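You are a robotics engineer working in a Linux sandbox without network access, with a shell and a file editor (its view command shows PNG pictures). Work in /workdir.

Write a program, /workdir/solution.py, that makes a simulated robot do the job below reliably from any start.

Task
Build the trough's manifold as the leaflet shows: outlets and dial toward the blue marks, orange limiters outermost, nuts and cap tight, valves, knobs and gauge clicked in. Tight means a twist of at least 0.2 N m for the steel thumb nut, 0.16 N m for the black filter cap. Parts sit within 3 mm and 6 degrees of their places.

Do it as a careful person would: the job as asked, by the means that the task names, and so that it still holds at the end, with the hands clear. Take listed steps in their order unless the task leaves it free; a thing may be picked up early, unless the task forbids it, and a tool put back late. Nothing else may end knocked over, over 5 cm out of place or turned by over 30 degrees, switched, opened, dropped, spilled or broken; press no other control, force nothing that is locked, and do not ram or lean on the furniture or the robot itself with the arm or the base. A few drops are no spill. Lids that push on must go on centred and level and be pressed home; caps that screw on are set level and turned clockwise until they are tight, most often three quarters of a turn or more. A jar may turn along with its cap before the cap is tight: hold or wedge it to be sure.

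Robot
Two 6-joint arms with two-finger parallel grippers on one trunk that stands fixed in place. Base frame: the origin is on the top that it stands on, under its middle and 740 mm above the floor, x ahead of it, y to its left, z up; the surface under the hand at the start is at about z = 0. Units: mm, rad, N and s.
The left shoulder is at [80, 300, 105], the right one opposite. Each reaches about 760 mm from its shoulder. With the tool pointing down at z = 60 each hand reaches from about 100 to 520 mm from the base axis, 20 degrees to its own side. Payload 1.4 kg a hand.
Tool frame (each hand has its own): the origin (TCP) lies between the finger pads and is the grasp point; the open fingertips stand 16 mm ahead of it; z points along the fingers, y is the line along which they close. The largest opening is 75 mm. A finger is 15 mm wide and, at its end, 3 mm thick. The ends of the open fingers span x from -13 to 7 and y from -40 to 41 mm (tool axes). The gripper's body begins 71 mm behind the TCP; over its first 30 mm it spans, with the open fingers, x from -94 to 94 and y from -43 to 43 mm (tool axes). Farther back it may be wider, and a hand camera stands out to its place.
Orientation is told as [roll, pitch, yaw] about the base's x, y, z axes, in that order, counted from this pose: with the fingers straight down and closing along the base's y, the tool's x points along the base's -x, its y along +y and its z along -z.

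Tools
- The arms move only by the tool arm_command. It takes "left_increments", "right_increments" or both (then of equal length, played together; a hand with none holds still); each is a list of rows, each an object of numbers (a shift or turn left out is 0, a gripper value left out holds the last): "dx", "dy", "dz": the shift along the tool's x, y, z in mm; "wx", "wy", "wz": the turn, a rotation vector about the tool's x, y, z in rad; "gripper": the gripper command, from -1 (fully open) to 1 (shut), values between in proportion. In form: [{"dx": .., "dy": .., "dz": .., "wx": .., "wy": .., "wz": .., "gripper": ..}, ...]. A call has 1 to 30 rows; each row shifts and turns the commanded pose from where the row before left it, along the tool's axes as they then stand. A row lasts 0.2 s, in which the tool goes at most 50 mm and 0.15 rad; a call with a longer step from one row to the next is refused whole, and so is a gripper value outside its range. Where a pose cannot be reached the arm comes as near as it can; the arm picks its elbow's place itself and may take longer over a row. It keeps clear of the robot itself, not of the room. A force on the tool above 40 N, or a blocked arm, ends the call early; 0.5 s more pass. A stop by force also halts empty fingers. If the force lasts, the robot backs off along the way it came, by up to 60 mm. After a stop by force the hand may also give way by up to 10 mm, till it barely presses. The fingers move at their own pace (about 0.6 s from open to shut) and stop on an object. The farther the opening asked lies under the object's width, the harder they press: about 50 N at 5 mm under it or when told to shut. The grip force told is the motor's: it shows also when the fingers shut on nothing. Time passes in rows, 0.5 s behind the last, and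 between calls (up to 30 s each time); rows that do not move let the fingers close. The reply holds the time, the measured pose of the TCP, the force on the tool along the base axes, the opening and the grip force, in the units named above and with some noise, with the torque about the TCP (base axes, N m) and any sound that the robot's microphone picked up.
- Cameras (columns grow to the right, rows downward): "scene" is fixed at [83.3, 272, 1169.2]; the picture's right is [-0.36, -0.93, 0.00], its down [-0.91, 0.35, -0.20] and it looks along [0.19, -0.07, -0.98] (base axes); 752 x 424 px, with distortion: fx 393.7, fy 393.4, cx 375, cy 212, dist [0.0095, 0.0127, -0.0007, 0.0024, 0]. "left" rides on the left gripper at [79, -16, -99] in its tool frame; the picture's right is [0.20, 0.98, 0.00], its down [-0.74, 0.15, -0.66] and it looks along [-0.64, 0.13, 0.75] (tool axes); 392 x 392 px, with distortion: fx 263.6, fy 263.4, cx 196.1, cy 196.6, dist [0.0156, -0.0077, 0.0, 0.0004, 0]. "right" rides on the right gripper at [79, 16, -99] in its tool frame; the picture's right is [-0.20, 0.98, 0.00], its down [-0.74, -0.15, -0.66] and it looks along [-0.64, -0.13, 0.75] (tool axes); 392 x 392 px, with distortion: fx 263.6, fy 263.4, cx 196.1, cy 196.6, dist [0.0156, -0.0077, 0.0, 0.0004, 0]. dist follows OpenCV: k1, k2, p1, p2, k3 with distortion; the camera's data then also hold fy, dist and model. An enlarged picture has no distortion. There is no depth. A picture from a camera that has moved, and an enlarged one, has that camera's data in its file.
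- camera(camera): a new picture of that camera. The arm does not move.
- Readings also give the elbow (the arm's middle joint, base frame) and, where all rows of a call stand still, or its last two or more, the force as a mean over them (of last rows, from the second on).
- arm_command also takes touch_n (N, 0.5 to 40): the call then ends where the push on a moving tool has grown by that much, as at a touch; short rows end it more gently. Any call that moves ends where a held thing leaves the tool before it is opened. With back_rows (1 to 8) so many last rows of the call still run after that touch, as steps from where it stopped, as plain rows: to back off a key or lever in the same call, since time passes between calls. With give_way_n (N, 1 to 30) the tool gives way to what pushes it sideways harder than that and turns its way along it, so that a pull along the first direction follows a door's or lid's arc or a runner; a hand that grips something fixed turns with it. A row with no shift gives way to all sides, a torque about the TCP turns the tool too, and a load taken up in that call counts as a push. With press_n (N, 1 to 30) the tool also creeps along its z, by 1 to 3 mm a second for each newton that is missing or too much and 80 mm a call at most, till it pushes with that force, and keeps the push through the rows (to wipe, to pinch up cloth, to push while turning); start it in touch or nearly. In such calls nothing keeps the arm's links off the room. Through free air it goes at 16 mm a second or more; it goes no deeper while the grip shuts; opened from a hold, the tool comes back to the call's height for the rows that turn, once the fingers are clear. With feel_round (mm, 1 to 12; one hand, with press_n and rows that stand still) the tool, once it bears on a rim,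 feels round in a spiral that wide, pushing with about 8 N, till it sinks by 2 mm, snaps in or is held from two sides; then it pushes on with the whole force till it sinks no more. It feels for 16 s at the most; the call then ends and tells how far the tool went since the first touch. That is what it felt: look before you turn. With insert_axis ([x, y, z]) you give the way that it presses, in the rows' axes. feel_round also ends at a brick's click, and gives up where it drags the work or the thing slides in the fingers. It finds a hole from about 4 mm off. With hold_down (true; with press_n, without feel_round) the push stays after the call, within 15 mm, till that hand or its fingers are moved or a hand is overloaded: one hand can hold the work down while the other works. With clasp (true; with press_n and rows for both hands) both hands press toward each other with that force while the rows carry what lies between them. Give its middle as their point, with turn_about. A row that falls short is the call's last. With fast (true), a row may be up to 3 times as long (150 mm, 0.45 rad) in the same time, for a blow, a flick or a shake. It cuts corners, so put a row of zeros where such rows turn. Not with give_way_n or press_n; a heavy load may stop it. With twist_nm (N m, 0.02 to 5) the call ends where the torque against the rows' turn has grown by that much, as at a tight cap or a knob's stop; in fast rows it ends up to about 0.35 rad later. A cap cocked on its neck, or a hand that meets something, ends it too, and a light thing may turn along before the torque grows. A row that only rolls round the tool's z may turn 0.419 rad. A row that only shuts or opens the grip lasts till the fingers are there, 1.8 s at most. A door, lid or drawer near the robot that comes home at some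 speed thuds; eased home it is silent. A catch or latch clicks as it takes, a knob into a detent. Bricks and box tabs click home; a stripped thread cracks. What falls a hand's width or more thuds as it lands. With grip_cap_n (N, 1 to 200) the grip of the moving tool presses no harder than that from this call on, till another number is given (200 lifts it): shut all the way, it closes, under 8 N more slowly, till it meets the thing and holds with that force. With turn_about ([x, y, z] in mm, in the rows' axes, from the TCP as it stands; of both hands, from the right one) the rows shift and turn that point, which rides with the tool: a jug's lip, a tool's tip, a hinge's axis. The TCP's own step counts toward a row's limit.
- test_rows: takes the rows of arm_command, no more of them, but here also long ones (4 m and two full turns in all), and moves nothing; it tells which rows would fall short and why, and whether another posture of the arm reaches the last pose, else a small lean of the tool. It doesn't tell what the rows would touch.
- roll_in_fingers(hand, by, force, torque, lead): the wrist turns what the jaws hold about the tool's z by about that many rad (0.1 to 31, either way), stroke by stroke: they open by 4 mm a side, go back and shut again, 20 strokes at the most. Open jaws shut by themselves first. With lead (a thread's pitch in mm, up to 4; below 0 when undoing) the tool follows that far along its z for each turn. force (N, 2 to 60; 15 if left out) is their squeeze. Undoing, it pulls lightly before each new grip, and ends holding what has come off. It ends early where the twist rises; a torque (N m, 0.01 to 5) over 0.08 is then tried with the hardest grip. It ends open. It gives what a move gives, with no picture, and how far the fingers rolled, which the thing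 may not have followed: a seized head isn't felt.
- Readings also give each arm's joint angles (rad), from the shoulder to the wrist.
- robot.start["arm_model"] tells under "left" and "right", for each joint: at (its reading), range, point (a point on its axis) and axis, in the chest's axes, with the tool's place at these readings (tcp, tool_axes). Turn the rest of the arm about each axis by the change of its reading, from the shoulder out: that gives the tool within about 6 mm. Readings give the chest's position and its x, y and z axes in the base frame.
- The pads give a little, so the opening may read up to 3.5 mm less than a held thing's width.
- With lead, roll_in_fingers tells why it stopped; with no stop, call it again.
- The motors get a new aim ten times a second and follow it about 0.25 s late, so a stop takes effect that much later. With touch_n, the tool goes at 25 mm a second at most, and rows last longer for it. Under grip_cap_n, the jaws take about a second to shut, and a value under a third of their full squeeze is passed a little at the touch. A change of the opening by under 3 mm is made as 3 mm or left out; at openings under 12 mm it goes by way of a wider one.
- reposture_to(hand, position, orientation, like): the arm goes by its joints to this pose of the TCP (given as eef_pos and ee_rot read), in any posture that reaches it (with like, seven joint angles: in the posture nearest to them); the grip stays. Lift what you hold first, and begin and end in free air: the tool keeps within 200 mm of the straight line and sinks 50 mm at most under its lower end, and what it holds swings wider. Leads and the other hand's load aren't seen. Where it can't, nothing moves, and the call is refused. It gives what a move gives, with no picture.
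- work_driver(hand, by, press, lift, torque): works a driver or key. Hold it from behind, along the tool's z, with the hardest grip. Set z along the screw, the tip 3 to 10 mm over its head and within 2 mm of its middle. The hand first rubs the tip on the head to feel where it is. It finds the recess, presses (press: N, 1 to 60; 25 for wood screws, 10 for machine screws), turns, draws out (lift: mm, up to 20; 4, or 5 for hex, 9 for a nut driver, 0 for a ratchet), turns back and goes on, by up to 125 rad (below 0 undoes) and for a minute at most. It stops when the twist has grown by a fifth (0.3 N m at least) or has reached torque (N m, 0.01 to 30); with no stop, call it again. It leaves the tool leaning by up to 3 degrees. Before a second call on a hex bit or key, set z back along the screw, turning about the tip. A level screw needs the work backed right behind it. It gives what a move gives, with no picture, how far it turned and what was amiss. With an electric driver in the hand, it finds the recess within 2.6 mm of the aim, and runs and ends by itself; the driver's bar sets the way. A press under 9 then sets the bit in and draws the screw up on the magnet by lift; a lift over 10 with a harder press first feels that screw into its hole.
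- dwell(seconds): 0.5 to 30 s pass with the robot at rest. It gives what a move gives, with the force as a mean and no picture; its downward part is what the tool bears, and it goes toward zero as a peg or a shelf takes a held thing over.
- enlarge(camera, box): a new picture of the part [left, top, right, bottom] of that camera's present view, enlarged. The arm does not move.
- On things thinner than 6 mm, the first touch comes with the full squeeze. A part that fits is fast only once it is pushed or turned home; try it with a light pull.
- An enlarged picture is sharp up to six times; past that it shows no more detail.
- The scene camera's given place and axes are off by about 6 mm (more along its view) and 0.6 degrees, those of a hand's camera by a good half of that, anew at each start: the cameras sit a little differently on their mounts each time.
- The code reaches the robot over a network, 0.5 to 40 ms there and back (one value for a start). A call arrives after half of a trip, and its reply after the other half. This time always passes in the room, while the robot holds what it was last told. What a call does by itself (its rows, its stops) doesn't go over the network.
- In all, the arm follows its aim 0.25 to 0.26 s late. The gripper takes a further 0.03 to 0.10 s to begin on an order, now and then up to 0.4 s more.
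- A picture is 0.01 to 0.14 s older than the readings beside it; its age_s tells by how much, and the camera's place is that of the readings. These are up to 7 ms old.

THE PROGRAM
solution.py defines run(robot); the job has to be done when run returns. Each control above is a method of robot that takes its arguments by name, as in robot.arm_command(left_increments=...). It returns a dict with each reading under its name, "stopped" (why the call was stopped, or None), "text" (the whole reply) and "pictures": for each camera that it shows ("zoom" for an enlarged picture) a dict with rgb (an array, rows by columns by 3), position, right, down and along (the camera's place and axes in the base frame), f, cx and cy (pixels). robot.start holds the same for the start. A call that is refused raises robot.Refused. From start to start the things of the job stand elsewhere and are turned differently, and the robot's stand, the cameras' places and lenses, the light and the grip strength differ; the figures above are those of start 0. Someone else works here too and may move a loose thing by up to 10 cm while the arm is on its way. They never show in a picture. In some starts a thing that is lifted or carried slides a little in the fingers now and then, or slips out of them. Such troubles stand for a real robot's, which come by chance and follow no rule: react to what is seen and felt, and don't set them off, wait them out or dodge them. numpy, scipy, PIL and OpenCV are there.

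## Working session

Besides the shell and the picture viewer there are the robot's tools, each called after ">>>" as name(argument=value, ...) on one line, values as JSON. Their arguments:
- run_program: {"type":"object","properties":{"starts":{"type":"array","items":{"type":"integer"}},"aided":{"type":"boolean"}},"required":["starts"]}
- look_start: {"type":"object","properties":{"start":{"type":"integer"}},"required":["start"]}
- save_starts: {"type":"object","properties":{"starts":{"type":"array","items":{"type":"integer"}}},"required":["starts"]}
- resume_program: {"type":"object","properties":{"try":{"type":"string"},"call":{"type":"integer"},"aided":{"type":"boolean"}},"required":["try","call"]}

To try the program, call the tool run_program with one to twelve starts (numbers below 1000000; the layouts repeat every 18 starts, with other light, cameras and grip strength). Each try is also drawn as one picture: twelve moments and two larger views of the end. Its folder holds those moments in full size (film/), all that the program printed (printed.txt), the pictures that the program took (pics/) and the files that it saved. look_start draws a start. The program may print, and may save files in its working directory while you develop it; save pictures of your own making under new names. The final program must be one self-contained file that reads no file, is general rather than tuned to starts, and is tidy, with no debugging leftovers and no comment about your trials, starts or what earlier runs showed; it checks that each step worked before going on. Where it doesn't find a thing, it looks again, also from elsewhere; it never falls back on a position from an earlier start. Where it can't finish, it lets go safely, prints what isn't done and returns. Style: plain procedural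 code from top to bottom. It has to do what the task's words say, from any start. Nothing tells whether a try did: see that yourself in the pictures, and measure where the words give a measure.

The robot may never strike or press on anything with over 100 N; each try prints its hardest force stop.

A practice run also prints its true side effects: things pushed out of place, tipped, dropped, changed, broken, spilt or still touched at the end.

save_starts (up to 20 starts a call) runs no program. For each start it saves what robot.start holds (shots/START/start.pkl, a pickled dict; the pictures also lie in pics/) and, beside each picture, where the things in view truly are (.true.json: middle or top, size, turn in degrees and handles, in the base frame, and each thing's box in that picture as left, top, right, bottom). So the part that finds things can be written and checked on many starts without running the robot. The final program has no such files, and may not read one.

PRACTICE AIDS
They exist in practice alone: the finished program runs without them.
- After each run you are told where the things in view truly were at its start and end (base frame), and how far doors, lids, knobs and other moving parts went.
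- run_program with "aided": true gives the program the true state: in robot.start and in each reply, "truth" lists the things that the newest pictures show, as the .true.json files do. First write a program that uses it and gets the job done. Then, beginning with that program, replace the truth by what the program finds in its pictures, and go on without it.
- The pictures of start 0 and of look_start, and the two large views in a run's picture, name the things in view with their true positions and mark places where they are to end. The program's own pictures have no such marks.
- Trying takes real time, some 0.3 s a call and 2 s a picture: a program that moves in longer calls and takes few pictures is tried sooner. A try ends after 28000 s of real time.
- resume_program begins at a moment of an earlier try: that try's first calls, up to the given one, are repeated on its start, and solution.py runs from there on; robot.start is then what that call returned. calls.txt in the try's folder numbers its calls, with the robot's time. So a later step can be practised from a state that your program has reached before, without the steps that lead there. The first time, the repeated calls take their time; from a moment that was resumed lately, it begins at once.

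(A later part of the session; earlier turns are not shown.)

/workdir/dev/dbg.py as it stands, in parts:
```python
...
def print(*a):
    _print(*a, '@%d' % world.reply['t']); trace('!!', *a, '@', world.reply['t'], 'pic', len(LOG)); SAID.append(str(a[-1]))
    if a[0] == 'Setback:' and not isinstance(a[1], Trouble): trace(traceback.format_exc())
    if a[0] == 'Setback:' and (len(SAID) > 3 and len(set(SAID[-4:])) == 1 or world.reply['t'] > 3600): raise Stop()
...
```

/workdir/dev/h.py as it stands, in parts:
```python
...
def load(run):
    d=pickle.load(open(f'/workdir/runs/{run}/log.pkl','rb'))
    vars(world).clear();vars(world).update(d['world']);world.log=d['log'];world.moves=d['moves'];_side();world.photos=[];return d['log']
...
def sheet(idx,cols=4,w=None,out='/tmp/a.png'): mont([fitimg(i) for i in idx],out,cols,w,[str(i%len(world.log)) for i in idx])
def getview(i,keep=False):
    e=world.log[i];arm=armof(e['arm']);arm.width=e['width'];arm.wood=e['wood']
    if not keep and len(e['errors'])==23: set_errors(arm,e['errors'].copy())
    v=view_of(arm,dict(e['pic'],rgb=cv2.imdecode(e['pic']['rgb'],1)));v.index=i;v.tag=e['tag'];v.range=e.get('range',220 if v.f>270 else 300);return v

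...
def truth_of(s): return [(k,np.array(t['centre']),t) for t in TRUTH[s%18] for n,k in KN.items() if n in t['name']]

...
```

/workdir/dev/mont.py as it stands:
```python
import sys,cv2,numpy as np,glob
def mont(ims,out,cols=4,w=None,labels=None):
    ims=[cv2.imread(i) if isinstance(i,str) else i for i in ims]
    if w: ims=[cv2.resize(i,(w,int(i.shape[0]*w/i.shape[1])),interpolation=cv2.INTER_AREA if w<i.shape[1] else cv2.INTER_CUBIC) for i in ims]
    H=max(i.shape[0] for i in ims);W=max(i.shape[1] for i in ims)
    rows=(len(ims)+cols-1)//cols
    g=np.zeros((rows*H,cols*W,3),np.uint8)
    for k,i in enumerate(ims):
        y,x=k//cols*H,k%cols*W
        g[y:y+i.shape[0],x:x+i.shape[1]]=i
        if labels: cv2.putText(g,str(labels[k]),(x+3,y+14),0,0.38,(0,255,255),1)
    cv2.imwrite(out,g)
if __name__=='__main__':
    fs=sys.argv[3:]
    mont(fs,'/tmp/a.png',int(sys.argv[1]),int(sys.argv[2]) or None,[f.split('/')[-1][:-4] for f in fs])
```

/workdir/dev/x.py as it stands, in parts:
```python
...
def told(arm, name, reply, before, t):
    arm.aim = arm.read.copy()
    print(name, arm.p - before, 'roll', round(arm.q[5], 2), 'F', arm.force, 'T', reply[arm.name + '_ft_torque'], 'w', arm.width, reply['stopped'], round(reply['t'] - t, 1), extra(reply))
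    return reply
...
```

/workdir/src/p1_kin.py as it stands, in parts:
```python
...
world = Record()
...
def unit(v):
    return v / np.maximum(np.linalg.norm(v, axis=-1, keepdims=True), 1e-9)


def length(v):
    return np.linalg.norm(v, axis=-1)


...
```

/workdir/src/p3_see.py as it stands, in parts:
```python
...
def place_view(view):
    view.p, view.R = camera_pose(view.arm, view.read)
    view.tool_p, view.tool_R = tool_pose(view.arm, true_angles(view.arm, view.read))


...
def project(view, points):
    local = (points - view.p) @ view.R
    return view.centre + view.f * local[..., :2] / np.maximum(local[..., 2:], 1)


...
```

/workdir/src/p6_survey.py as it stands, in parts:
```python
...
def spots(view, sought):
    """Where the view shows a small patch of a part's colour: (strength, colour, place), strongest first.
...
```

```bash
cd /workdir; tail -30 runs/039_start112/trace.txt | cut -c1-250; grep -n CHECKPOINT runs/039_start112/trace.txt; cat src/p6*
```

```text
#398  held [ 0.  -0.1 -0. ] [ 1.  1. -0.] 0.91 94 18.0
#399  site [-0.  -0.4 -0.5] [-1. -1. -3.] 0.74 119
  entry [6.6]
  depth [17.8]
  aside [ 0.3 -0. ]
#400  site [-0.4 -0.4  3.2] [ 6. -6. -4.] 0.71 112
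#401  see filter [-0.2  0.6 -1.9] 0.78 0.73 77
  stands [-0.2  0.6 -2. ] 24.0 0.1 0.3
=== CHECKPOINT 04cap t 1445.2 cpu 376
#404#404#404#404#404#404#404#407#407#407#407#407#407#407#409#409#409#409#409#409#409#411#411#411#411#411#411#411#413#413#413#413#413#413#413#414#414#414#414#414#414#414#416#416#416#416#416#416#416#417#417#417#417#417#417#417#418#418#418#418#418#418#4
cap left 1.5 [349.7 332.4  28.8] 83 12 18 53 1542.8
  settled [-0.4 -5.1 -0.4] [-12.  -0.   3.   0.   8.  -3.]
#433  see cap [-5.7  2.7 -3. ] 0.35 0.56 52
!! Setback: the cap is not where it had been @ 1575.7 pic 434
#435#435#435#435#435#435#435#436#436#436#436#436#436#436#437#437#437#437#437#437#437#438#438#438#438#438#438#438#440#440#440#440#440#440#440#441#441#441#441#441#441#441#442#442#442#442#442#442#442  found cap [366.8 330.9  31. ] 90 [(90, 5), (90, 6)]
cap left 1.3 [366.8 330.9  31. ] 92 92 18 18 1595.1
  settled [ 0.9 -2.6  0.7] [-9.  1. -4.  2. -1. -1.]
#443  see cap [ 0.7 -5.4 -1.7] 0.26 0.04 37
!! Setback: the cap is not where it had been @ 1613.2 pic 444
#445#445#445#445#445#445#445#446#446#446#446#446#446#446#447#447#447#447#447#447#447#449#449#449#449#449#449#449#450#450#450#450#450#450#450  found cap [378.1 341.9  31.1] 90 [(90, 6)]
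cap left 1.7 [378.1 341.9  31.1] 92 92 28 28 1633.1
  settled [ 0.6 -0.3 -0.3] [-0.  4. -5.  3.  2.  1.]
#451  see cap [ 3.9 -7.9 -2.2] 0.37 0.65 52
!! Setback: the cap is not where it had been @ 1649.9 pic 452
#453#453#453#453#453#453#453#454#454#454#454#454#454#454#456#456#456#456#456#456#456  found cap [350.2 349.6  30.1] 90 [(90, 6), (90, 5)]
cap left 2.0 [350.2 349.6  30.1] 88 88 23 23 1668.5
  settled [-0.4  0.6 -1.8] [ 2.  3.  4. -4.  0.  2.]
#457  see cap [-7.3 -5.  -2.3] 0.41 0.62 60
!! Setback: the cap is not where it had been @ 1690.9 pic 458
!! NOT DONE 14 cap @ 1690.9 pic 458
53:=== CHECKPOINT 00pipe t 547.9 cpu 341
76:=== CHECKPOINT 01nut t 615.0 cpu 344
205:=== CHECKPOINT 02nut t 1005.6 cpu 364
338:=== CHECKPOINT 03filter t 1388.6 cpu 375
360:=== CHECKPOINT 04cap t 1445.2 cpu 376


# ---------------------------------------------------------------- surveying the bench

CELL = 2.5
GRID = np.stack(np.meshgrid(np.arange(-80, 740, CELL), np.arange(-780, 960, CELL), [0], indexing="ij"), -1)[:, :, 0]
KINDS_BY_COLOUR = {"blue": ["knob"], "green": ["limiter"], "orange": ["limiter"],
                   "grey": ["valve", "nut", "filter"], "black": ["cap", "gauge"]}


def free_pixels(view):
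    """A picture that is 1 where no finger is in the way."""
    u, v = np.meshgrid(np.arange(4, 392, 8), np.arange(4, 392, 8))
    rays = np.dstack([(np.dstack([u, v]) - view.centre) / view.f, np.ones(u.shape)])
    free = ~behind_fingers(view, view.p + 300 * rays @ view.R.T, 4)
    return cv2.resize(free.astype(np.float32), (392, 392))


def colours_at(view, points):
    """A view's colours at a grid of points, and where the view shows these well."""
    pixels, rays = project(view, points), points - view.p
    shown = in_picture(view, pixels) & (rays @ view.R[:, 2] > 50) & (-unit(rays)[..., 2] > 0.5)
    shown &= sample(free_pixels(view), pixels) > 0.9
    maps = colours_of(view.arm, sample(cv2.GaussianBlur(view.rgb, (0, 0), 0.7), pixels))
    return {colour: share * shown for colour, share in maps.items()}, shown.astype(np.float32)


def colour_votes(colours, points):
    """From 1 where all photos show one of these colours at a point to -1 where none does."""
    coloured, seen = 0, 0
    for view in world.photos:
        place_view(view)
        maps, shown = colours_at(view, points)
        coloured, seen = coloured + sum(maps[colour] for colour in colours), seen + shown
    return np.float32((2 * coloured - seen) / (seen + 0.2))


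def stencil(test, size):
    """A mask on the grid's cells, size mm to each side, from a test of x and y."""
    x, y = np.meshgrid(*[np.arange(-size, size + 1, CELL)] * 2, indexing="ij")
    return test(x, y).astype(np.float32)


def find_bar(colours, height, half_size, yaws):
    """The place and yaw at which a bar of these colours best fits the photos so far, and how well."""
    signed = colour_votes(colours, GRID + height * Z)
    best = []
    for yaw in np.radians(yaws):
        def outlined(margin):
            return stencil(lambda x, y: (abs(x * np.cos(yaw) + y * np.sin(yaw)) < half_size[0] + margin)
                           & (abs(y * np.cos(yaw) - x * np.sin(yaw)) < half_size[1] + margin), 260)
        inner, band = outlined(0), outlined(35) - outlined(0)
        score = cv2.filter2D(signed, -1, inner / inner.sum() - band / band.sum(), borderType=cv2.BORDER_CONSTANT)
        best.append((score.max(), GRID.reshape(-1, 3)[score.argmax()], rot(2, yaw)))
    return max(best, key=lambda found: found[0])


def find_board():
    """The long grey board with bare wood round it."""
    colours = ["grey", "blue"] + ["brass"] * (world.pipe is not None and world.pipe.placed)
    score, middle, R = find_bar(colours, BOARD_TOP, (52.5, 200), np.arange(-30, 31, 1.5))
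    if score < 0.7:
        raise Trouble("the board was not found")
    world.board = Record(p=middle + R @ [8.2, 0, BOARD_TOP], R=R, in_doubt=False)


def find_bench():
    """Takes the workplace's axes from the board, and finds where the leaflet stands behind it."""
    world.bench = Record(p=world.board.p * [1, 1, 0], R=world.board.R)
    z, y = np.meshgrid(np.arange(8, 50, 3), np.arange(-400, 401, 2), indexing="ij")
    points = np.dstack([LEAFLET_FOOT + LEAFLET_LEAN * z, y, z]) @ world.bench.R.T + world.bench.p
    votes = np.convolve(colour_votes(["grey", "blue"], points).mean(0), np.ones(LEAFLET_HALF + 1), "same")
    world.leaflet_y = y[0, votes.argmax()]


def first_look():
    """Looks about from a safe height."""
    for arm in world.arms:
        glide(arm, line_to(arm, arm.p + 25 * Z, turn(-0.1 * Y) @ arm.R), opening=0)
        for yaw in (-0.9, 0, 0.9):
            R = rot(2, yaw * arm.side) @ rot(1, -0.2) @ DOWN
            travel(arm, solve(arm, arm.base + [215, 0, 325] + R @ TOOL, R))
            world.photos.append(photo(arm))
        park(arm)
    find_board()
    find_bench()


def on_bench(points):
    """Whether a loose part could lie at these points."""
    x, y, _ = np.moveaxis((points - world.bench.p) @ world.bench.R, -1, 0)
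    behind_leaflet = (x > LEAFLET_FOOT + 10) & (abs(y - world.leaflet_y) < LEAFLET_HALF - 15)
    at_the_dryer = (y < -535) & (x > -25)
    return (points[..., 0] > -45) & (x < 395) & (y > -610) & (y < 560) & ~behind_leaflet & ~at_the_dryer


def viewpoints(arm, count):
    """Random free postures that hold the camera over the bench, looking down."""
    q = world.random.uniform([-2.2, -1.0, BENT, 0.2, -0.9, -2.0], [2.2, 1.3, 2.6, 1.45, 0.9, 2.0], (count, 6))
    p, R = tool_pose(arm, q)
    eye, look = p + R @ arm.mount_p, R @ arm.mount_R[:, 2]
    q = q[(eye[:, 2] > 170) & (eye[:, 2] < 380) & (look[:, 2] < -0.72) & (joint_margin(arm, q) > 0.03)]
    return q[clearance(arm, q, 0) > 30]


def would_show(arm, q, points):
    """For each posture and each point, whether the camera would see it well."""
    p, R = tool_pose(arm, q)
    eye = p + R @ arm.mount_p
    rays = points - eye[:, None]
    x, y, z = np.moveaxis(rays @ (R @ arm.mount_R), -1, 0)
    shown = (np.maximum(abs(x), abs(y)) < 0.62 * z) & (abs(x) > 0.7 * (y + 0.3 * z)) & (y < 0.28 * z)
    shown &= (length(rays) < 460) & (-unit(rays)[..., 2] > 0.62)
    tall = [b for b in obstacles() if b[5] > 60]
    middles, radii = arm_balls(arm, q, 0)
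    for share in (0.15, 0.4, 0.7):
        i, j = np.nonzero(shown)
        between = points[j] - share * rays[i, j]
        shown[i, j] = (block_gaps(between, tall) > 0) & (length(between[:, None] - middles[i, -5:]) > 50).all(1)
    return shown


def resting_poses(kind, middle, tilt, height):
    """The poses in which a part may rest at a tilt with its middle at a height over a point."""
    yaws = np.arange(0, 360, 15 if 0 < tilt < 180 or kind == "pipe" else 360)
    turns = rot(2, np.radians(yaws)) @ rot(1, np.radians(tilt))
    if kind == "gauge" and tilt != 90:
        turns = turns @ ON_RIM
    return [(np.r_[middle[:2], height] - R[:, 2] * SIZES[kind][0] / 2, R) for R in turns]


def spots(view, sought):
    """Where the view shows a small patch of a part's colour: (strength, colour, place), strongest first.

    A black patch must be in sight all round, since only its stem tells the gauge from the cap.
    A gauge that is sought may lie with its white dial up.
    """
    maps, shown = colours_at(view, GRID + 13 * Z)
    if sought and sought.kind == "gauge":
        maps["black"] = maps["grey"]
    allowed = on_bench(GRID) & (shown > 0)
    for arm in world.arms:
        allowed &= (abs(GRID - arm.told.base)[..., :2] > [30, 90]).any(-1)
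    found = []
    for colour in KINDS_BY_COLOUR:
        inner, outer = {"blue": (14, 27), "grey": (9, 26), "black": (16, 32)}.get(colour, (7, 18))
        disc = stencil(lambda x, y: np.hypot(x, y) <= inner, 40)
        sides = []
        for way in np.arange(6) * np.pi / 3:
            arc = stencil(lambda x, y: (abs(np.hypot(x, y) - outer) <= 5) & (abs(wrap(np.arctan2(y, x) - way)) < 0.6), 40)
            sides.append(cv2.filter2D(maps[colour], -1, arc / arc.sum()))
        score = cv2.filter2D(maps[colour], -1, disc / disc.sum()) - np.sort(sides, 0)[-3:].mean(0)
        peaks = (score == cv2.dilate(score, np.ones((15, 15)))) & (score > 0.42) & allowed
        if colour == "black":
            peaks &= cv2.erode(shown, stencil(lambda x, y: np.hypot(x, y) <= 29, 30).astype(np.uint8)) > 0
        found += [(score[i, j], colour, GRID[i, j] + 13 * Z) for i, j in np.argwhere(peaks)]
    return sorted(found, key=lambda spot: -spot[0])


def middle_of(kind, p, R):
    return p + R[:, 2] * SIZES[kind][0] / 2


def with_stem(view, fit, spread):
    """A gauge's fit, turned about its round head to where the brass stem shows."""
    head, turns = fit.p + 42 * fit.R[:, 2], fit.R @ rot(0, np.arange(36) * np.pi / 18)
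    pixels = project(view, head - np.arange(24, 41, 4)[:, None, None] * turns[:, :, 2])
    brass = (sample(colours_of(view.arm, view.rgb)["brass"], pixels) * in_picture(view, pixels)).mean(0)
    brass = (2 * brass + np.roll(brass, 1) + np.roll(brass, -1)) / 4
    R = turns[brass.argmax()]
    fit = find_shape(view, SHAPES["gauge"], [(head - 42 * R[:, 2], R)], 2, spread)
    fit.colour = min(fit.colour, brass.max())
    return fit


def net_count(fit):
    """How many more of a fit's outline points were met than missed."""
    return fit.count * (2 - 1 / (fit.share + 1e-6))


def identify(view, kinds, place, doubt, any_way):
    """The best fit of a part of these kinds that rests near a place: in a usual way or, having fallen, in any."""
    fits, ground = [], ground_under(place) if any_way else 0
    spread = [15, 15, 2 + doubt, 0.03 + doubt / 200, 0.03 + doubt / 200, 0.3]
    for kind in kinds:
        ways = [find_shape(view, SHAPES[kind], resting_poses(kind, place, tilt, ground + height), 12 + doubt, spread)
                for tilt, height in RESTING[kind][:None if any_way else 3 if kind == "valve" else 1]]
        ways = [with_stem(view, fit, spread) for fit in ways] if kind == "gauge" else ways
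        fits.append(max(ways, key=lambda fit: net_count(fit) + 6 * (fit is ways[0])))
        fits[-1].kind = kind
    return max(fits, key=lambda fit: net_count(fit) * (0.5 + fit.colour))


# ---------------------------------------------------------------- learning the arms' errors

def is_clear(fit):
    return fit.share > 0.55 and fit.colour > 0.3 and fit.count > 45


def tilt_of(R):
    return np.degrees(np.arccos(R[2, 2].clip(-1, 1)))


def note_sighting(view, fit, colour, any_way):
    """Keeps a part that was seen at rest."""
    tilt, height = min(RESTING[fit.kind], key=lambda rest: abs(rest[0] - tilt_of(fit.R)))
    height += ground_under(middle_of(fit.kind, fit.p, fit.R)) if any_way else 0
    world.sightings.append(Record(
        arm=view.arm, read=view.read, kind=fit.kind, colour=colour, height=height, tilt=tilt,
        landmark=tilt == RESTING[fit.kind][0][0] and abs(tilt - tilt_of(fit.R)) < 10,
        seen=(middle_of(fit.kind, fit.p, fit.R) - view.p) @ view.R, R=view.R.T @ fit.R,
        weight=fit.share * (0.5 + fit.colour) * fit.count ** 0.5))


def sighted_pose(sighting):
    """Where a sighting puts its part, by what is now known of the arm."""
    eye, axes = camera_pose(sighting.arm, sighting.read)
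    ray, R = axes @ sighting.seen, axes @ sighting.R
    return eye + ray * (sighting.height - eye[2]) / ray[2] - R[:, 2] * SIZES[sighting.kind][0] / 2, R


def calibrate(within):
    """Fits both arms' errors so that all sightings of a part, up to within mm apart, agree."""
    sightings = [s for arm in world.arms for s in world.sightings if s.arm is arm and s.landmark]
    if not sightings:
        return
    reads = [np.reshape([s.read for s in sightings if s.arm is arm], (-1, 6)) for arm in world.arms]
    seen, seen_axes, height, tilt, kind = (np.array([getattr(s, key) for s in sightings])
                                           for key in ("seen", "R", "height", "tilt", "kind"))
    far = length(seen)

    def placed(x):
        errors = ERROR_MEAN + ERROR_SPREAD * x.reshape(2, -1)
        poses = [camera_pose(arm, q, e) for arm, q, e in zip(world.arms, reads, errors)]
        p, R = (np.concatenate(both) for both in zip(*poses))
        rays = apply(R, seen)
        scale = (height - p[:, 2]) / rays[:, 2]
        return (p + rays * scale[:, None])[:, :2], scale, apply(R, seen_axes[..., 2])

    def misses(x):
        ground, scale, axes = placed(x)
        lean = np.where(tilt[:, None] == 0, axes[:, :2], (axes[:, 2:] - np.cos(np.radians(tilt))[:, None]) * [1, 0])
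        apart = (ground - same @ ground) / (0.2 + far[:, None] / 600)
        return np.r_[apart.ravel(), (scale - 1) / 0.005, lean.ravel() / 0.02]

    def costs(x):
        miss = misses(x)
        return np.r_[np.sign(miss) * np.sqrt(4 * np.log1p(miss ** 2 / 4)), x]

    x = np.ravel([(arm.errors - ERROR_MEAN) / ERROR_SPREAD for arm in world.arms])
    for rough, reach in ((True, within), (False, within), (False, min(within, 8))):
        ground = placed(x)[0]
        same = (length(ground[:, None] - ground) < reach) & (kind[:, None] == kind)
        same = same / far ** 2 / (same / far ** 2).sum(1, keepdims=True)
        x = least_squares((lambda x: np.r_[misses(x) / 5, x]) if rough else costs, x,
                          loss="soft_l1" if rough else "linear", ftol=1e-4, max_nfev=15).x
    for arm, own in zip(world.arms, x.reshape(2, -1)):
        set_errors(arm, ERROR_MEAN + ERROR_SPREAD * own)
        locate(arm)


# ---------------------------------------------------------------- finding all parts

NEEDED = {("nut", "grey"): 2, ("filter", "grey"): 1, ("cap", "black"): 1, ("limiter", "orange"): 2,
          ("limiter", "green"): 2, ("valve", "grey"): 4, ("knob", "blue"): 4, ("gauge", "black"): 1}


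def is_known(point):
    """Whether the pipe or another part is known to lie at a point."""
    return any(block_gaps(point, part_blocks(part)) < 3 if part.kind == "pipe"
               else length((middle_of(part.kind, part.p, part.R) - point)[:2]) < 12
               for part in world.parts if part.p is not None)


def look_about(arm, sought=None):
    """Takes a photo, and a close-up of each spot in it that may be a part, or the sought part."""
    view = photo(arm)
    world.photos.append(view)
    practised = sought or sum(s.arm is arm and s.landmark for s in world.sightings) >= 10
    places = [(colour, place) for _, colour, place in spots(view, sought)
              if not sought or colour == sought.colour and not is_known(place)]
    for colour, place in places[:10]:
        close = close_up(arm, place, 50 if colour == "black" else 38)
        fit = identify(close, KINDS_BY_COLOUR[colour], place, 5 if practised else 20, bool(sought))
        if is_clear(fit):
            note_sighting(close, fit, colour, bool(sought))


def bench_cells(middle, radius):
    cells = GRID[4::10, 4::10].reshape(-1, 3)
    return cells[on_bench(cells) & (length(cells - middle) < radius)] + 10 * Z


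def forget_looks():
    for arm in world.arms:
        arm.looks = []


def sweep(arm, cells, count, sought=None):
    """Looks at these points of the bench from up to count postures, above all at those not yet seen."""
    q, chosen = viewpoints(arm, 12000), []
    shows, wanted = would_show(arm, q, cells), 0.2 ** would_show(arm, np.reshape(arm.looks, (-1, 6)), cells).sum(0)
    for _ in range(min(count, len(q))):
        best = (shows @ wanted).argmax()
        if shows[best].any():
            chosen.append(q[best])
            wanted[shows[best]] *= 0.2
            shows[best] = False
    while chosen:
        goal = chosen.pop(int(np.argmin([abs(posture - arm.q).max() for posture in chosen])))
        try:
            travel(arm, goal, opening=0)
        except Trouble:
            continue
        rest(0.5)
        arm.looks.append(goal)
        look_about(arm, sought)
        if not sought:
            calibrate(22)


def loose_parts(kind, colour):
    return [part for part in world.parts if (part.kind, part.colour) == (kind, colour) and not part.placed]


def gather_parts():
    """Joins the sightings into parts, the best attested first."""
    poses = [sighted_pose(s) for s in world.sightings]
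    middles = np.reshape([middle_of(s.kind, *pose) for s, pose in zip(world.sightings, poses)], (-1, 3))
    labels = [(s.kind, s.colour) for s in world.sightings]
    weights = np.array([s.weight for s in world.sightings])
    apart = length(middles[:, None] - middles)
    support = ((apart < 8) & np.array([[a == b for a in labels] for b in labels])) @ weights
    world.parts, taken = [], []
    for i in np.lexsort((-weights, -support.round(3))):
        if (apart[i, taken] > 17).all():
            taken.append(i)
            if len(loose_parts(*labels[i])) < NEEDED[labels[i]]:
                world.parts.append(Record(kind=labels[i][0], colour=labels[i][1], placed=False))
                note_rest(world.parts[-1], *poses[i])
                trace("part", *labels[i], world.parts[-1].p, round(tilt_of(poses[i][1])), round(support[i]))


def survey():
    """Finds the board and the parts, and learns the arms' errors on the way."""
    first_look()
    forget_looks()
    for count in (10, 6, 6):
        for arm in world.arms:
            sweep(arm, bench_cells(arm.base, 2000), count)
            find_board()
            find_bench()
        gather_parts()
        if len(world.parts) == sum(NEEDED.values()):
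            break
    for (kind, colour), count in [*NEEDED.items(), (("pipe", "brass"), 1)]:
        while len(loose_parts(kind, colour)) < count:
            trace("missing", kind, colour)
            world.parts.append(Record(kind=kind, colour=colour, p=None, last=world.bench.p, placed=False))
    world.pipe = world.parts[-1]
    measure_board()
    find_bench()
    find_pipe()


def photos_of(form, p, R, count):
    """The photos that show most of a placed shape."""
    for view in world.photos:
        place_view(view)
        view.range = length(p - view.p)
    return sorted(world.photos, key=lambda view: -len(outline(view, form, p, R)[0]) / view.range)[:count]


def fit_in_photos(views, form, p, R):
    """A flat-lying shape's pose that suits all these photos, and the share of its outline that they show."""
    spread = [6, 6, 2, 0.005, 0.005, 0.03]
    fits = [find_shape(view, form, [(p, R)], 9, spread) for view in views]
    weights = np.array([fit.count * fit.share ** 2 + 1e-6 for fit in fits])
    middle = np.average([fit.p for fit in fits], 0, weights)
    yaw = heading(np.average([fit.R[:, 0] for fit in fits], 0, weights))
    share = sum(fit.count for fit in fits) / sum(fit.count / (fit.share + 1e-6) + 5 for fit in fits)
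    return Record(p=np.r_[middle[:2], p[2]], R=rot(2, yaw), share=share)


def find_pipe():
    """Finds the long brass bar, then which way round it lies and which socket is which."""
    score, p, R = find_bar(["brass"], 30, (15, 165), np.arange(-90, 90, 2))
    if score < 0.5:
        raise Trouble("the pipe was not found")
    form, fits = SHAPES["pipe"], []
    views = photos_of(form, p, R, 5)
    for way in (0, np.pi):
        poses = [(p, R @ rot(2, way + yaw)) for yaw in np.arange(-0.08, 0.09, 0.02)]
        first = max((find_shape(view, form, poses, 30, [20, 20, 2, 0.005, 0.005, 0.05]) for view in views[:2]),
                    key=lambda fit: fit.share)
        fits += [fit_in_photos(views, form, (first.p + shift * first.R[:, 1]) * [1, 1, 0], first.R)
                 for shift in (-46, 0, 46)]
    best = max(fits, key=lambda fit: fit.share)
    trace("pipe", [round(float(fit.share), 2) for fit in fits], best.p)
    note_rest(world.pipe, best.p, best.R)


def measure_board():
    board, form = world.board, SHAPES["board"]
    fit = fit_in_photos(photos_of(form, board.p, board.R, 6), form, board.p, board.R)
    trace("board", fit.p, fit.R[:, 0] * 1000, fit.share)
    board.p, board.R = fit.p, fit.R


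def look_at(point, distance, from_way):
    """Brings a hand's camera to where it has a free look at a point. Returns that arm."""
    count, options = 1500, []
    for arm in world.arms:
        uniform = world.random.uniform
        R = rot(2, uniform(-np.pi, np.pi, count)) @ rot(1, uniform(-0.8, 0.4, count))
        R = R @ rot(0, uniform(-0.6, 0.6, count)) @ DOWN
        rays = unit(apply(R @ arm.mount_R, uniform([-0.3, -0.5, 1], [0.3, -0.25, 1], (count, 3))))
        far = distance * np.exp(abs(world.random.normal(0, 0.35, count)))
        q, gap = room_for(arm, point - rays * far[:, None] - R @ arm.mount_p, R, arm.width, load_balls(arm))
        costs = far / distance + 0.15 * abs(q - arm.q).max(1) + 0.5 * is_parked(arm)
        costs += length(rays + from_way)
        free = np.flatnonzero((gap > 20) & (joint_margin(arm, q) > 0.04) & (q[:, 2] > BENT) & (rays[:, 2] < -0.55))
        free = free[would_show(arm, q[free], point[None])[:, 0]]
        options += [(costs[i], arm, q[i]) for i in free]
    for _, arm, q in sorted(options, key=lambda option: option[0])[:8]:
        try:
            travel(arm, q)
        except Trouble:
            continue
        rest(0.5)
        return arm
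    raise Trouble("no camera can get a look at a place")
```

```bash
cd /workdir; export OMP_NUM_THREADS=1 OPENBLAS_NUM_THREADS=1; sed -n 1,53p runs/039_start112/trace.txt | cut -c1-200; cat > /tmp/t.py <<'E'
exec(open('/workdir/dev/h.py').read())
log=load('039_start112')
for k,c,t in truth_of(112): print(k,c,t.get('size'))
print([ (i,e['arm'],int(e['t'])) for i,e in enumerate(log) if e['pic']['f']<270 and i>400])
sheet([433,443,451,457,432,442,450,456],4,320)
E
python /tmp/t.py
```

```text
part knob blue [ 294.6 -159.3    0. ] 1 190
part knob blue [299.3  -1.2   0. ] 1 141
part valve grey [131.9 114.1  12.1] 90 58
part valve grey [215.6   6.8  11.8] 89 55
part knob blue [592.7 -22.8   0. ] 1 43
part limiter green [ 139.3 -195.3    0. ] 1 42
part knob blue [490.8 -72.7   0. ] 0 42
part limiter green [ 259.4 -209.1    0. ] 1 41
part limiter orange [ 510.4 -204.     0. ] 2 40
part valve grey [ 79.8 -75.6  11.9] 90 36
part limiter orange [243.4 -84.4   0. ] 1 35
part valve grey [147.6 217.8  12. ] 90 33
part nut grey [268.9 587.2   7.4] 77 29
part gauge black [341.4 500.2  11.5] 91 28
part nut grey [152.4 461.8   7.3] 77 22
part filter grey [343.4 675.8   0. ] 0 17
part knob blue [ 295.5 -158.3    0. ] 0 316
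part knob blue [299.9  -1.2   0. ] 1 266
part limiter green [ 261.9 -208.9    0. ] 1 83
part valve grey [215.9   6.4  11.8] 89 79
part valve grey [132.1 114.4  12.1] 90 66
part limiter orange [ 509.  -202.2    0. ] 1 63
part limiter green [ 139.3 -195.5    0. ] 1 60
part valve grey [ 79.9 -75.9  11.9] 90 60
part valve grey [148.5 217.5  12.3] 91 60
part knob blue [593.7 -23.3   0. ] 1 58
part knob blue [491.5 -73.8   0. ] 0 55
part limiter orange [243.5 -84.8   0. ] 1 50
part gauge black [341.6 503.1  11.6] 91 43
part nut grey [270.1 587.4   7.3] 77 41
part nut grey [153.7 462.4   7.3] 77 29
part filter grey [344.7 676.1   0. ] 0 26
part knob blue [ 294.8 -158.8    0. ] 0 375
part knob blue [300.2  -1.2   0. ] 1 278
part knob blue [491.8 -72.4   0. ] 1 156
part limiter green [ 262.4 -208.5    0. ] 1 114
part valve grey [216.    6.4  11.8] 89 88
part limiter green [ 139.6 -195.4    0. ] 1 81
part valve grey [148.5 217.6  12.3] 91 77
part valve grey [132.2 114.4  12.1] 90 77
part knob blue [593.7 -23.7   0. ] 1 72
part limiter orange [ 508.9 -202.5    0. ] 1 71
part valve grey [ 79.7 -75.8  11.8] 89 70
part gauge black [341.4 503.4  11.6] 91 56
part limiter orange [243.7 -84.8   0. ] 1 50
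part nut grey [269.5 587.5   7.3] 77 41
part nut grey [153.3 462.4   7.3] 77 35
part filter grey [344.  676.3   0. ] 0 31
missing cap black
missing pipe brass
#1#0#295#228#323#20board [336.2 261.5  12. ] [1000.     1.1    0. ] 0.845810316438054
#228#74#228#74#1#141#94#228#74#1#141#94#228#74#1#141#94#228#74#228#74#1#141#94#228#74#1#141#94#228#74#1#141#94pipe [0.41, 0.57, 0.44, 0.32, 0.37, 0.36] [442.2 273.1   0. ]
=== CHECKPOINT 00pipe t 547.9 cpu 341
filter [344. 673.  20.] [19.0, 19.0, 40.0]
limiter [243. -85.   9.] [16.0, 16.0, 18.0]
limiter [ 140. -195.    9.] [16.0, 16.0, 18.0]
limiter [ 260. -208.    9.] [16.0, 16.0, 18.0]
limiter [ 507. -203.    9.] [16.0, 16.0, 18.0]
nut [143. 448.  11.] [25.0, 25.0, 33.0]
nut [278. 598.  11.] [25.0, 25.0, 33.0]
cap [ 25. 533.  14.] [37.0, 37.0, 28.0]
valve [147. 126.  12.] [24.0, 24.0, 37.0]
knob [491. -73.   8.] [35.0, 35.0, 15.0]
valve [233.   0.  12.] [24.0, 24.0, 37.0]
knob [591. -22.   8.] [35.0, 35.0, 15.0]
valve [ 63. -70.  12.] [24.0, 24.0, 37.0]
knob [ 294. -159.    8.] [35.0, 35.0, 15.0]
valve [167. 216.  12.] [24.0, 24.0, 37.0]
[(402, 'left', 1450), (403, 'left', 1454), (405, 'right', 1465), (406, 'left', 1473), (408, 'left', 1481), (410, 'left', 1495), (412, 'left', 1500), (415, 'right', 1517), (419, 'right', 1525), (425, 'right', 1542), (434, 'left', 1584), (439, 'left', 1595), (444, 'left', 1620), (448, 'left', 1633), (452, 'left', 1657), (455, 'left', 1668)]
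```

View /tmp/a.png

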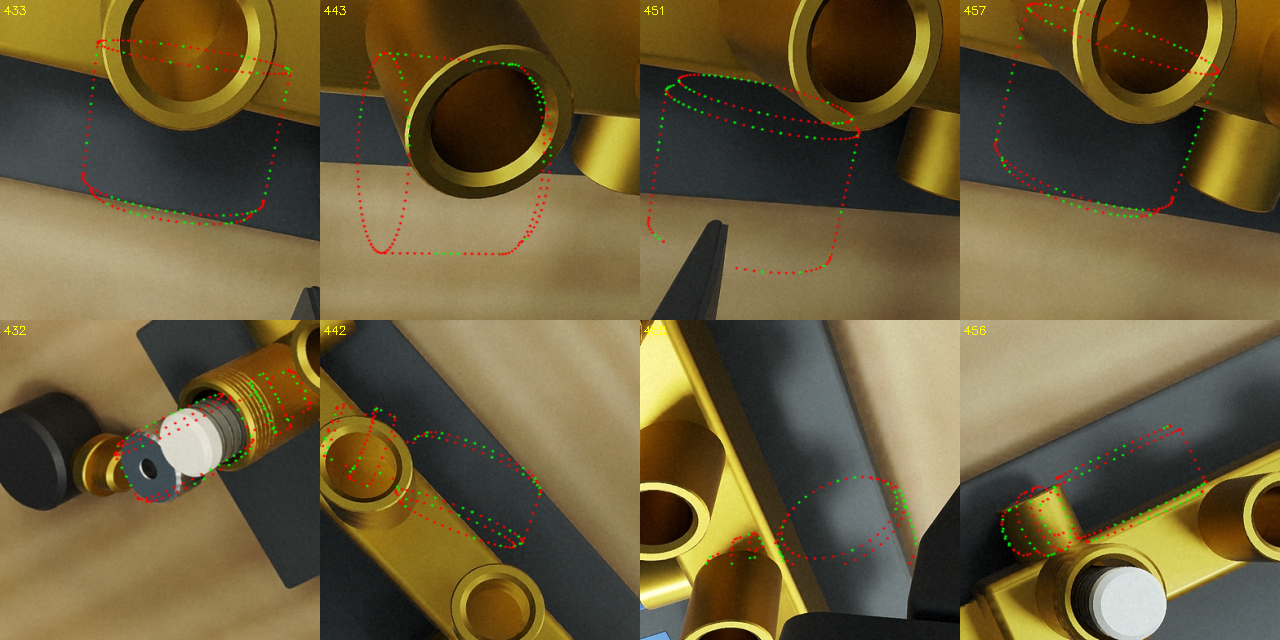

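```bash
cd /workdir; export OMP_NUM_THREADS=1 OPENBLAS_NUM_THREADS=1; cat > /tmp/t.py <<'E'
exec(open('/workdir/dev/h.py').read())
log=load('039_start112')
c=np.array([25,533,14.])
ims=[];names=[]
for i,e in enumerate(log):
    if e['pic']['f']>270: continue
    v=getview(i,keep=True); place_view(v)
    px=project(v,c[None])[0]
    if (c-v.p)@v.R[:,2]>30 and 0<px[0]<392 and 0<px[1]<392:
        sp=[(round(s,2),col,p) for s,col,p in spots(v,None) if length(p-c)<60]
        print(i,e['arm'],int(e['t']),px,round(length(c-v.p)),round(-unit(c-v.p)[2],2),sp)
        im=v.rgb[:,:,::-1].copy(); cv2.circle(im,tuple(px.astype(int)),25,(0,0,255),1); ims.append(im);names.append(str(i))
mont(ims,'/tmp/a.png',4,320,names)
print([a.told.base for a in world.arms],[a.base for a in world.arms])
E
python /tmp/t.py
```

```text
12 left 32 [178.73 215.68] 367 0.95 []
172 left 233 [217.17 332.64] 434 0.75 []
220 left 295 [116.22 127.13] 315 0.98 [(np.float32(1.0), 'grey', array([ 25. , 532.5,  13. ]))]
228 right 318 [ 75.55 346.95] 650 0.48 []
295 left 408 [210.16 342.53] 502 0.54 []
307 left 444 [ 92.25 203.35] 295 0.99 [(np.float32(1.0), 'grey', array([ 25. , 532.5,  13. ]))]
329 right 497 [343.22  64.53] 572 0.51 []
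358 left 671 [193.79 294.06] 369 0.59 []
[array([ 60., 300.,   0.]), array([  60., -300.,    0.])] [array([ 64.66, 301.75,  -1.32]), array([  46.07, -299.8 ,    0.58])]
```

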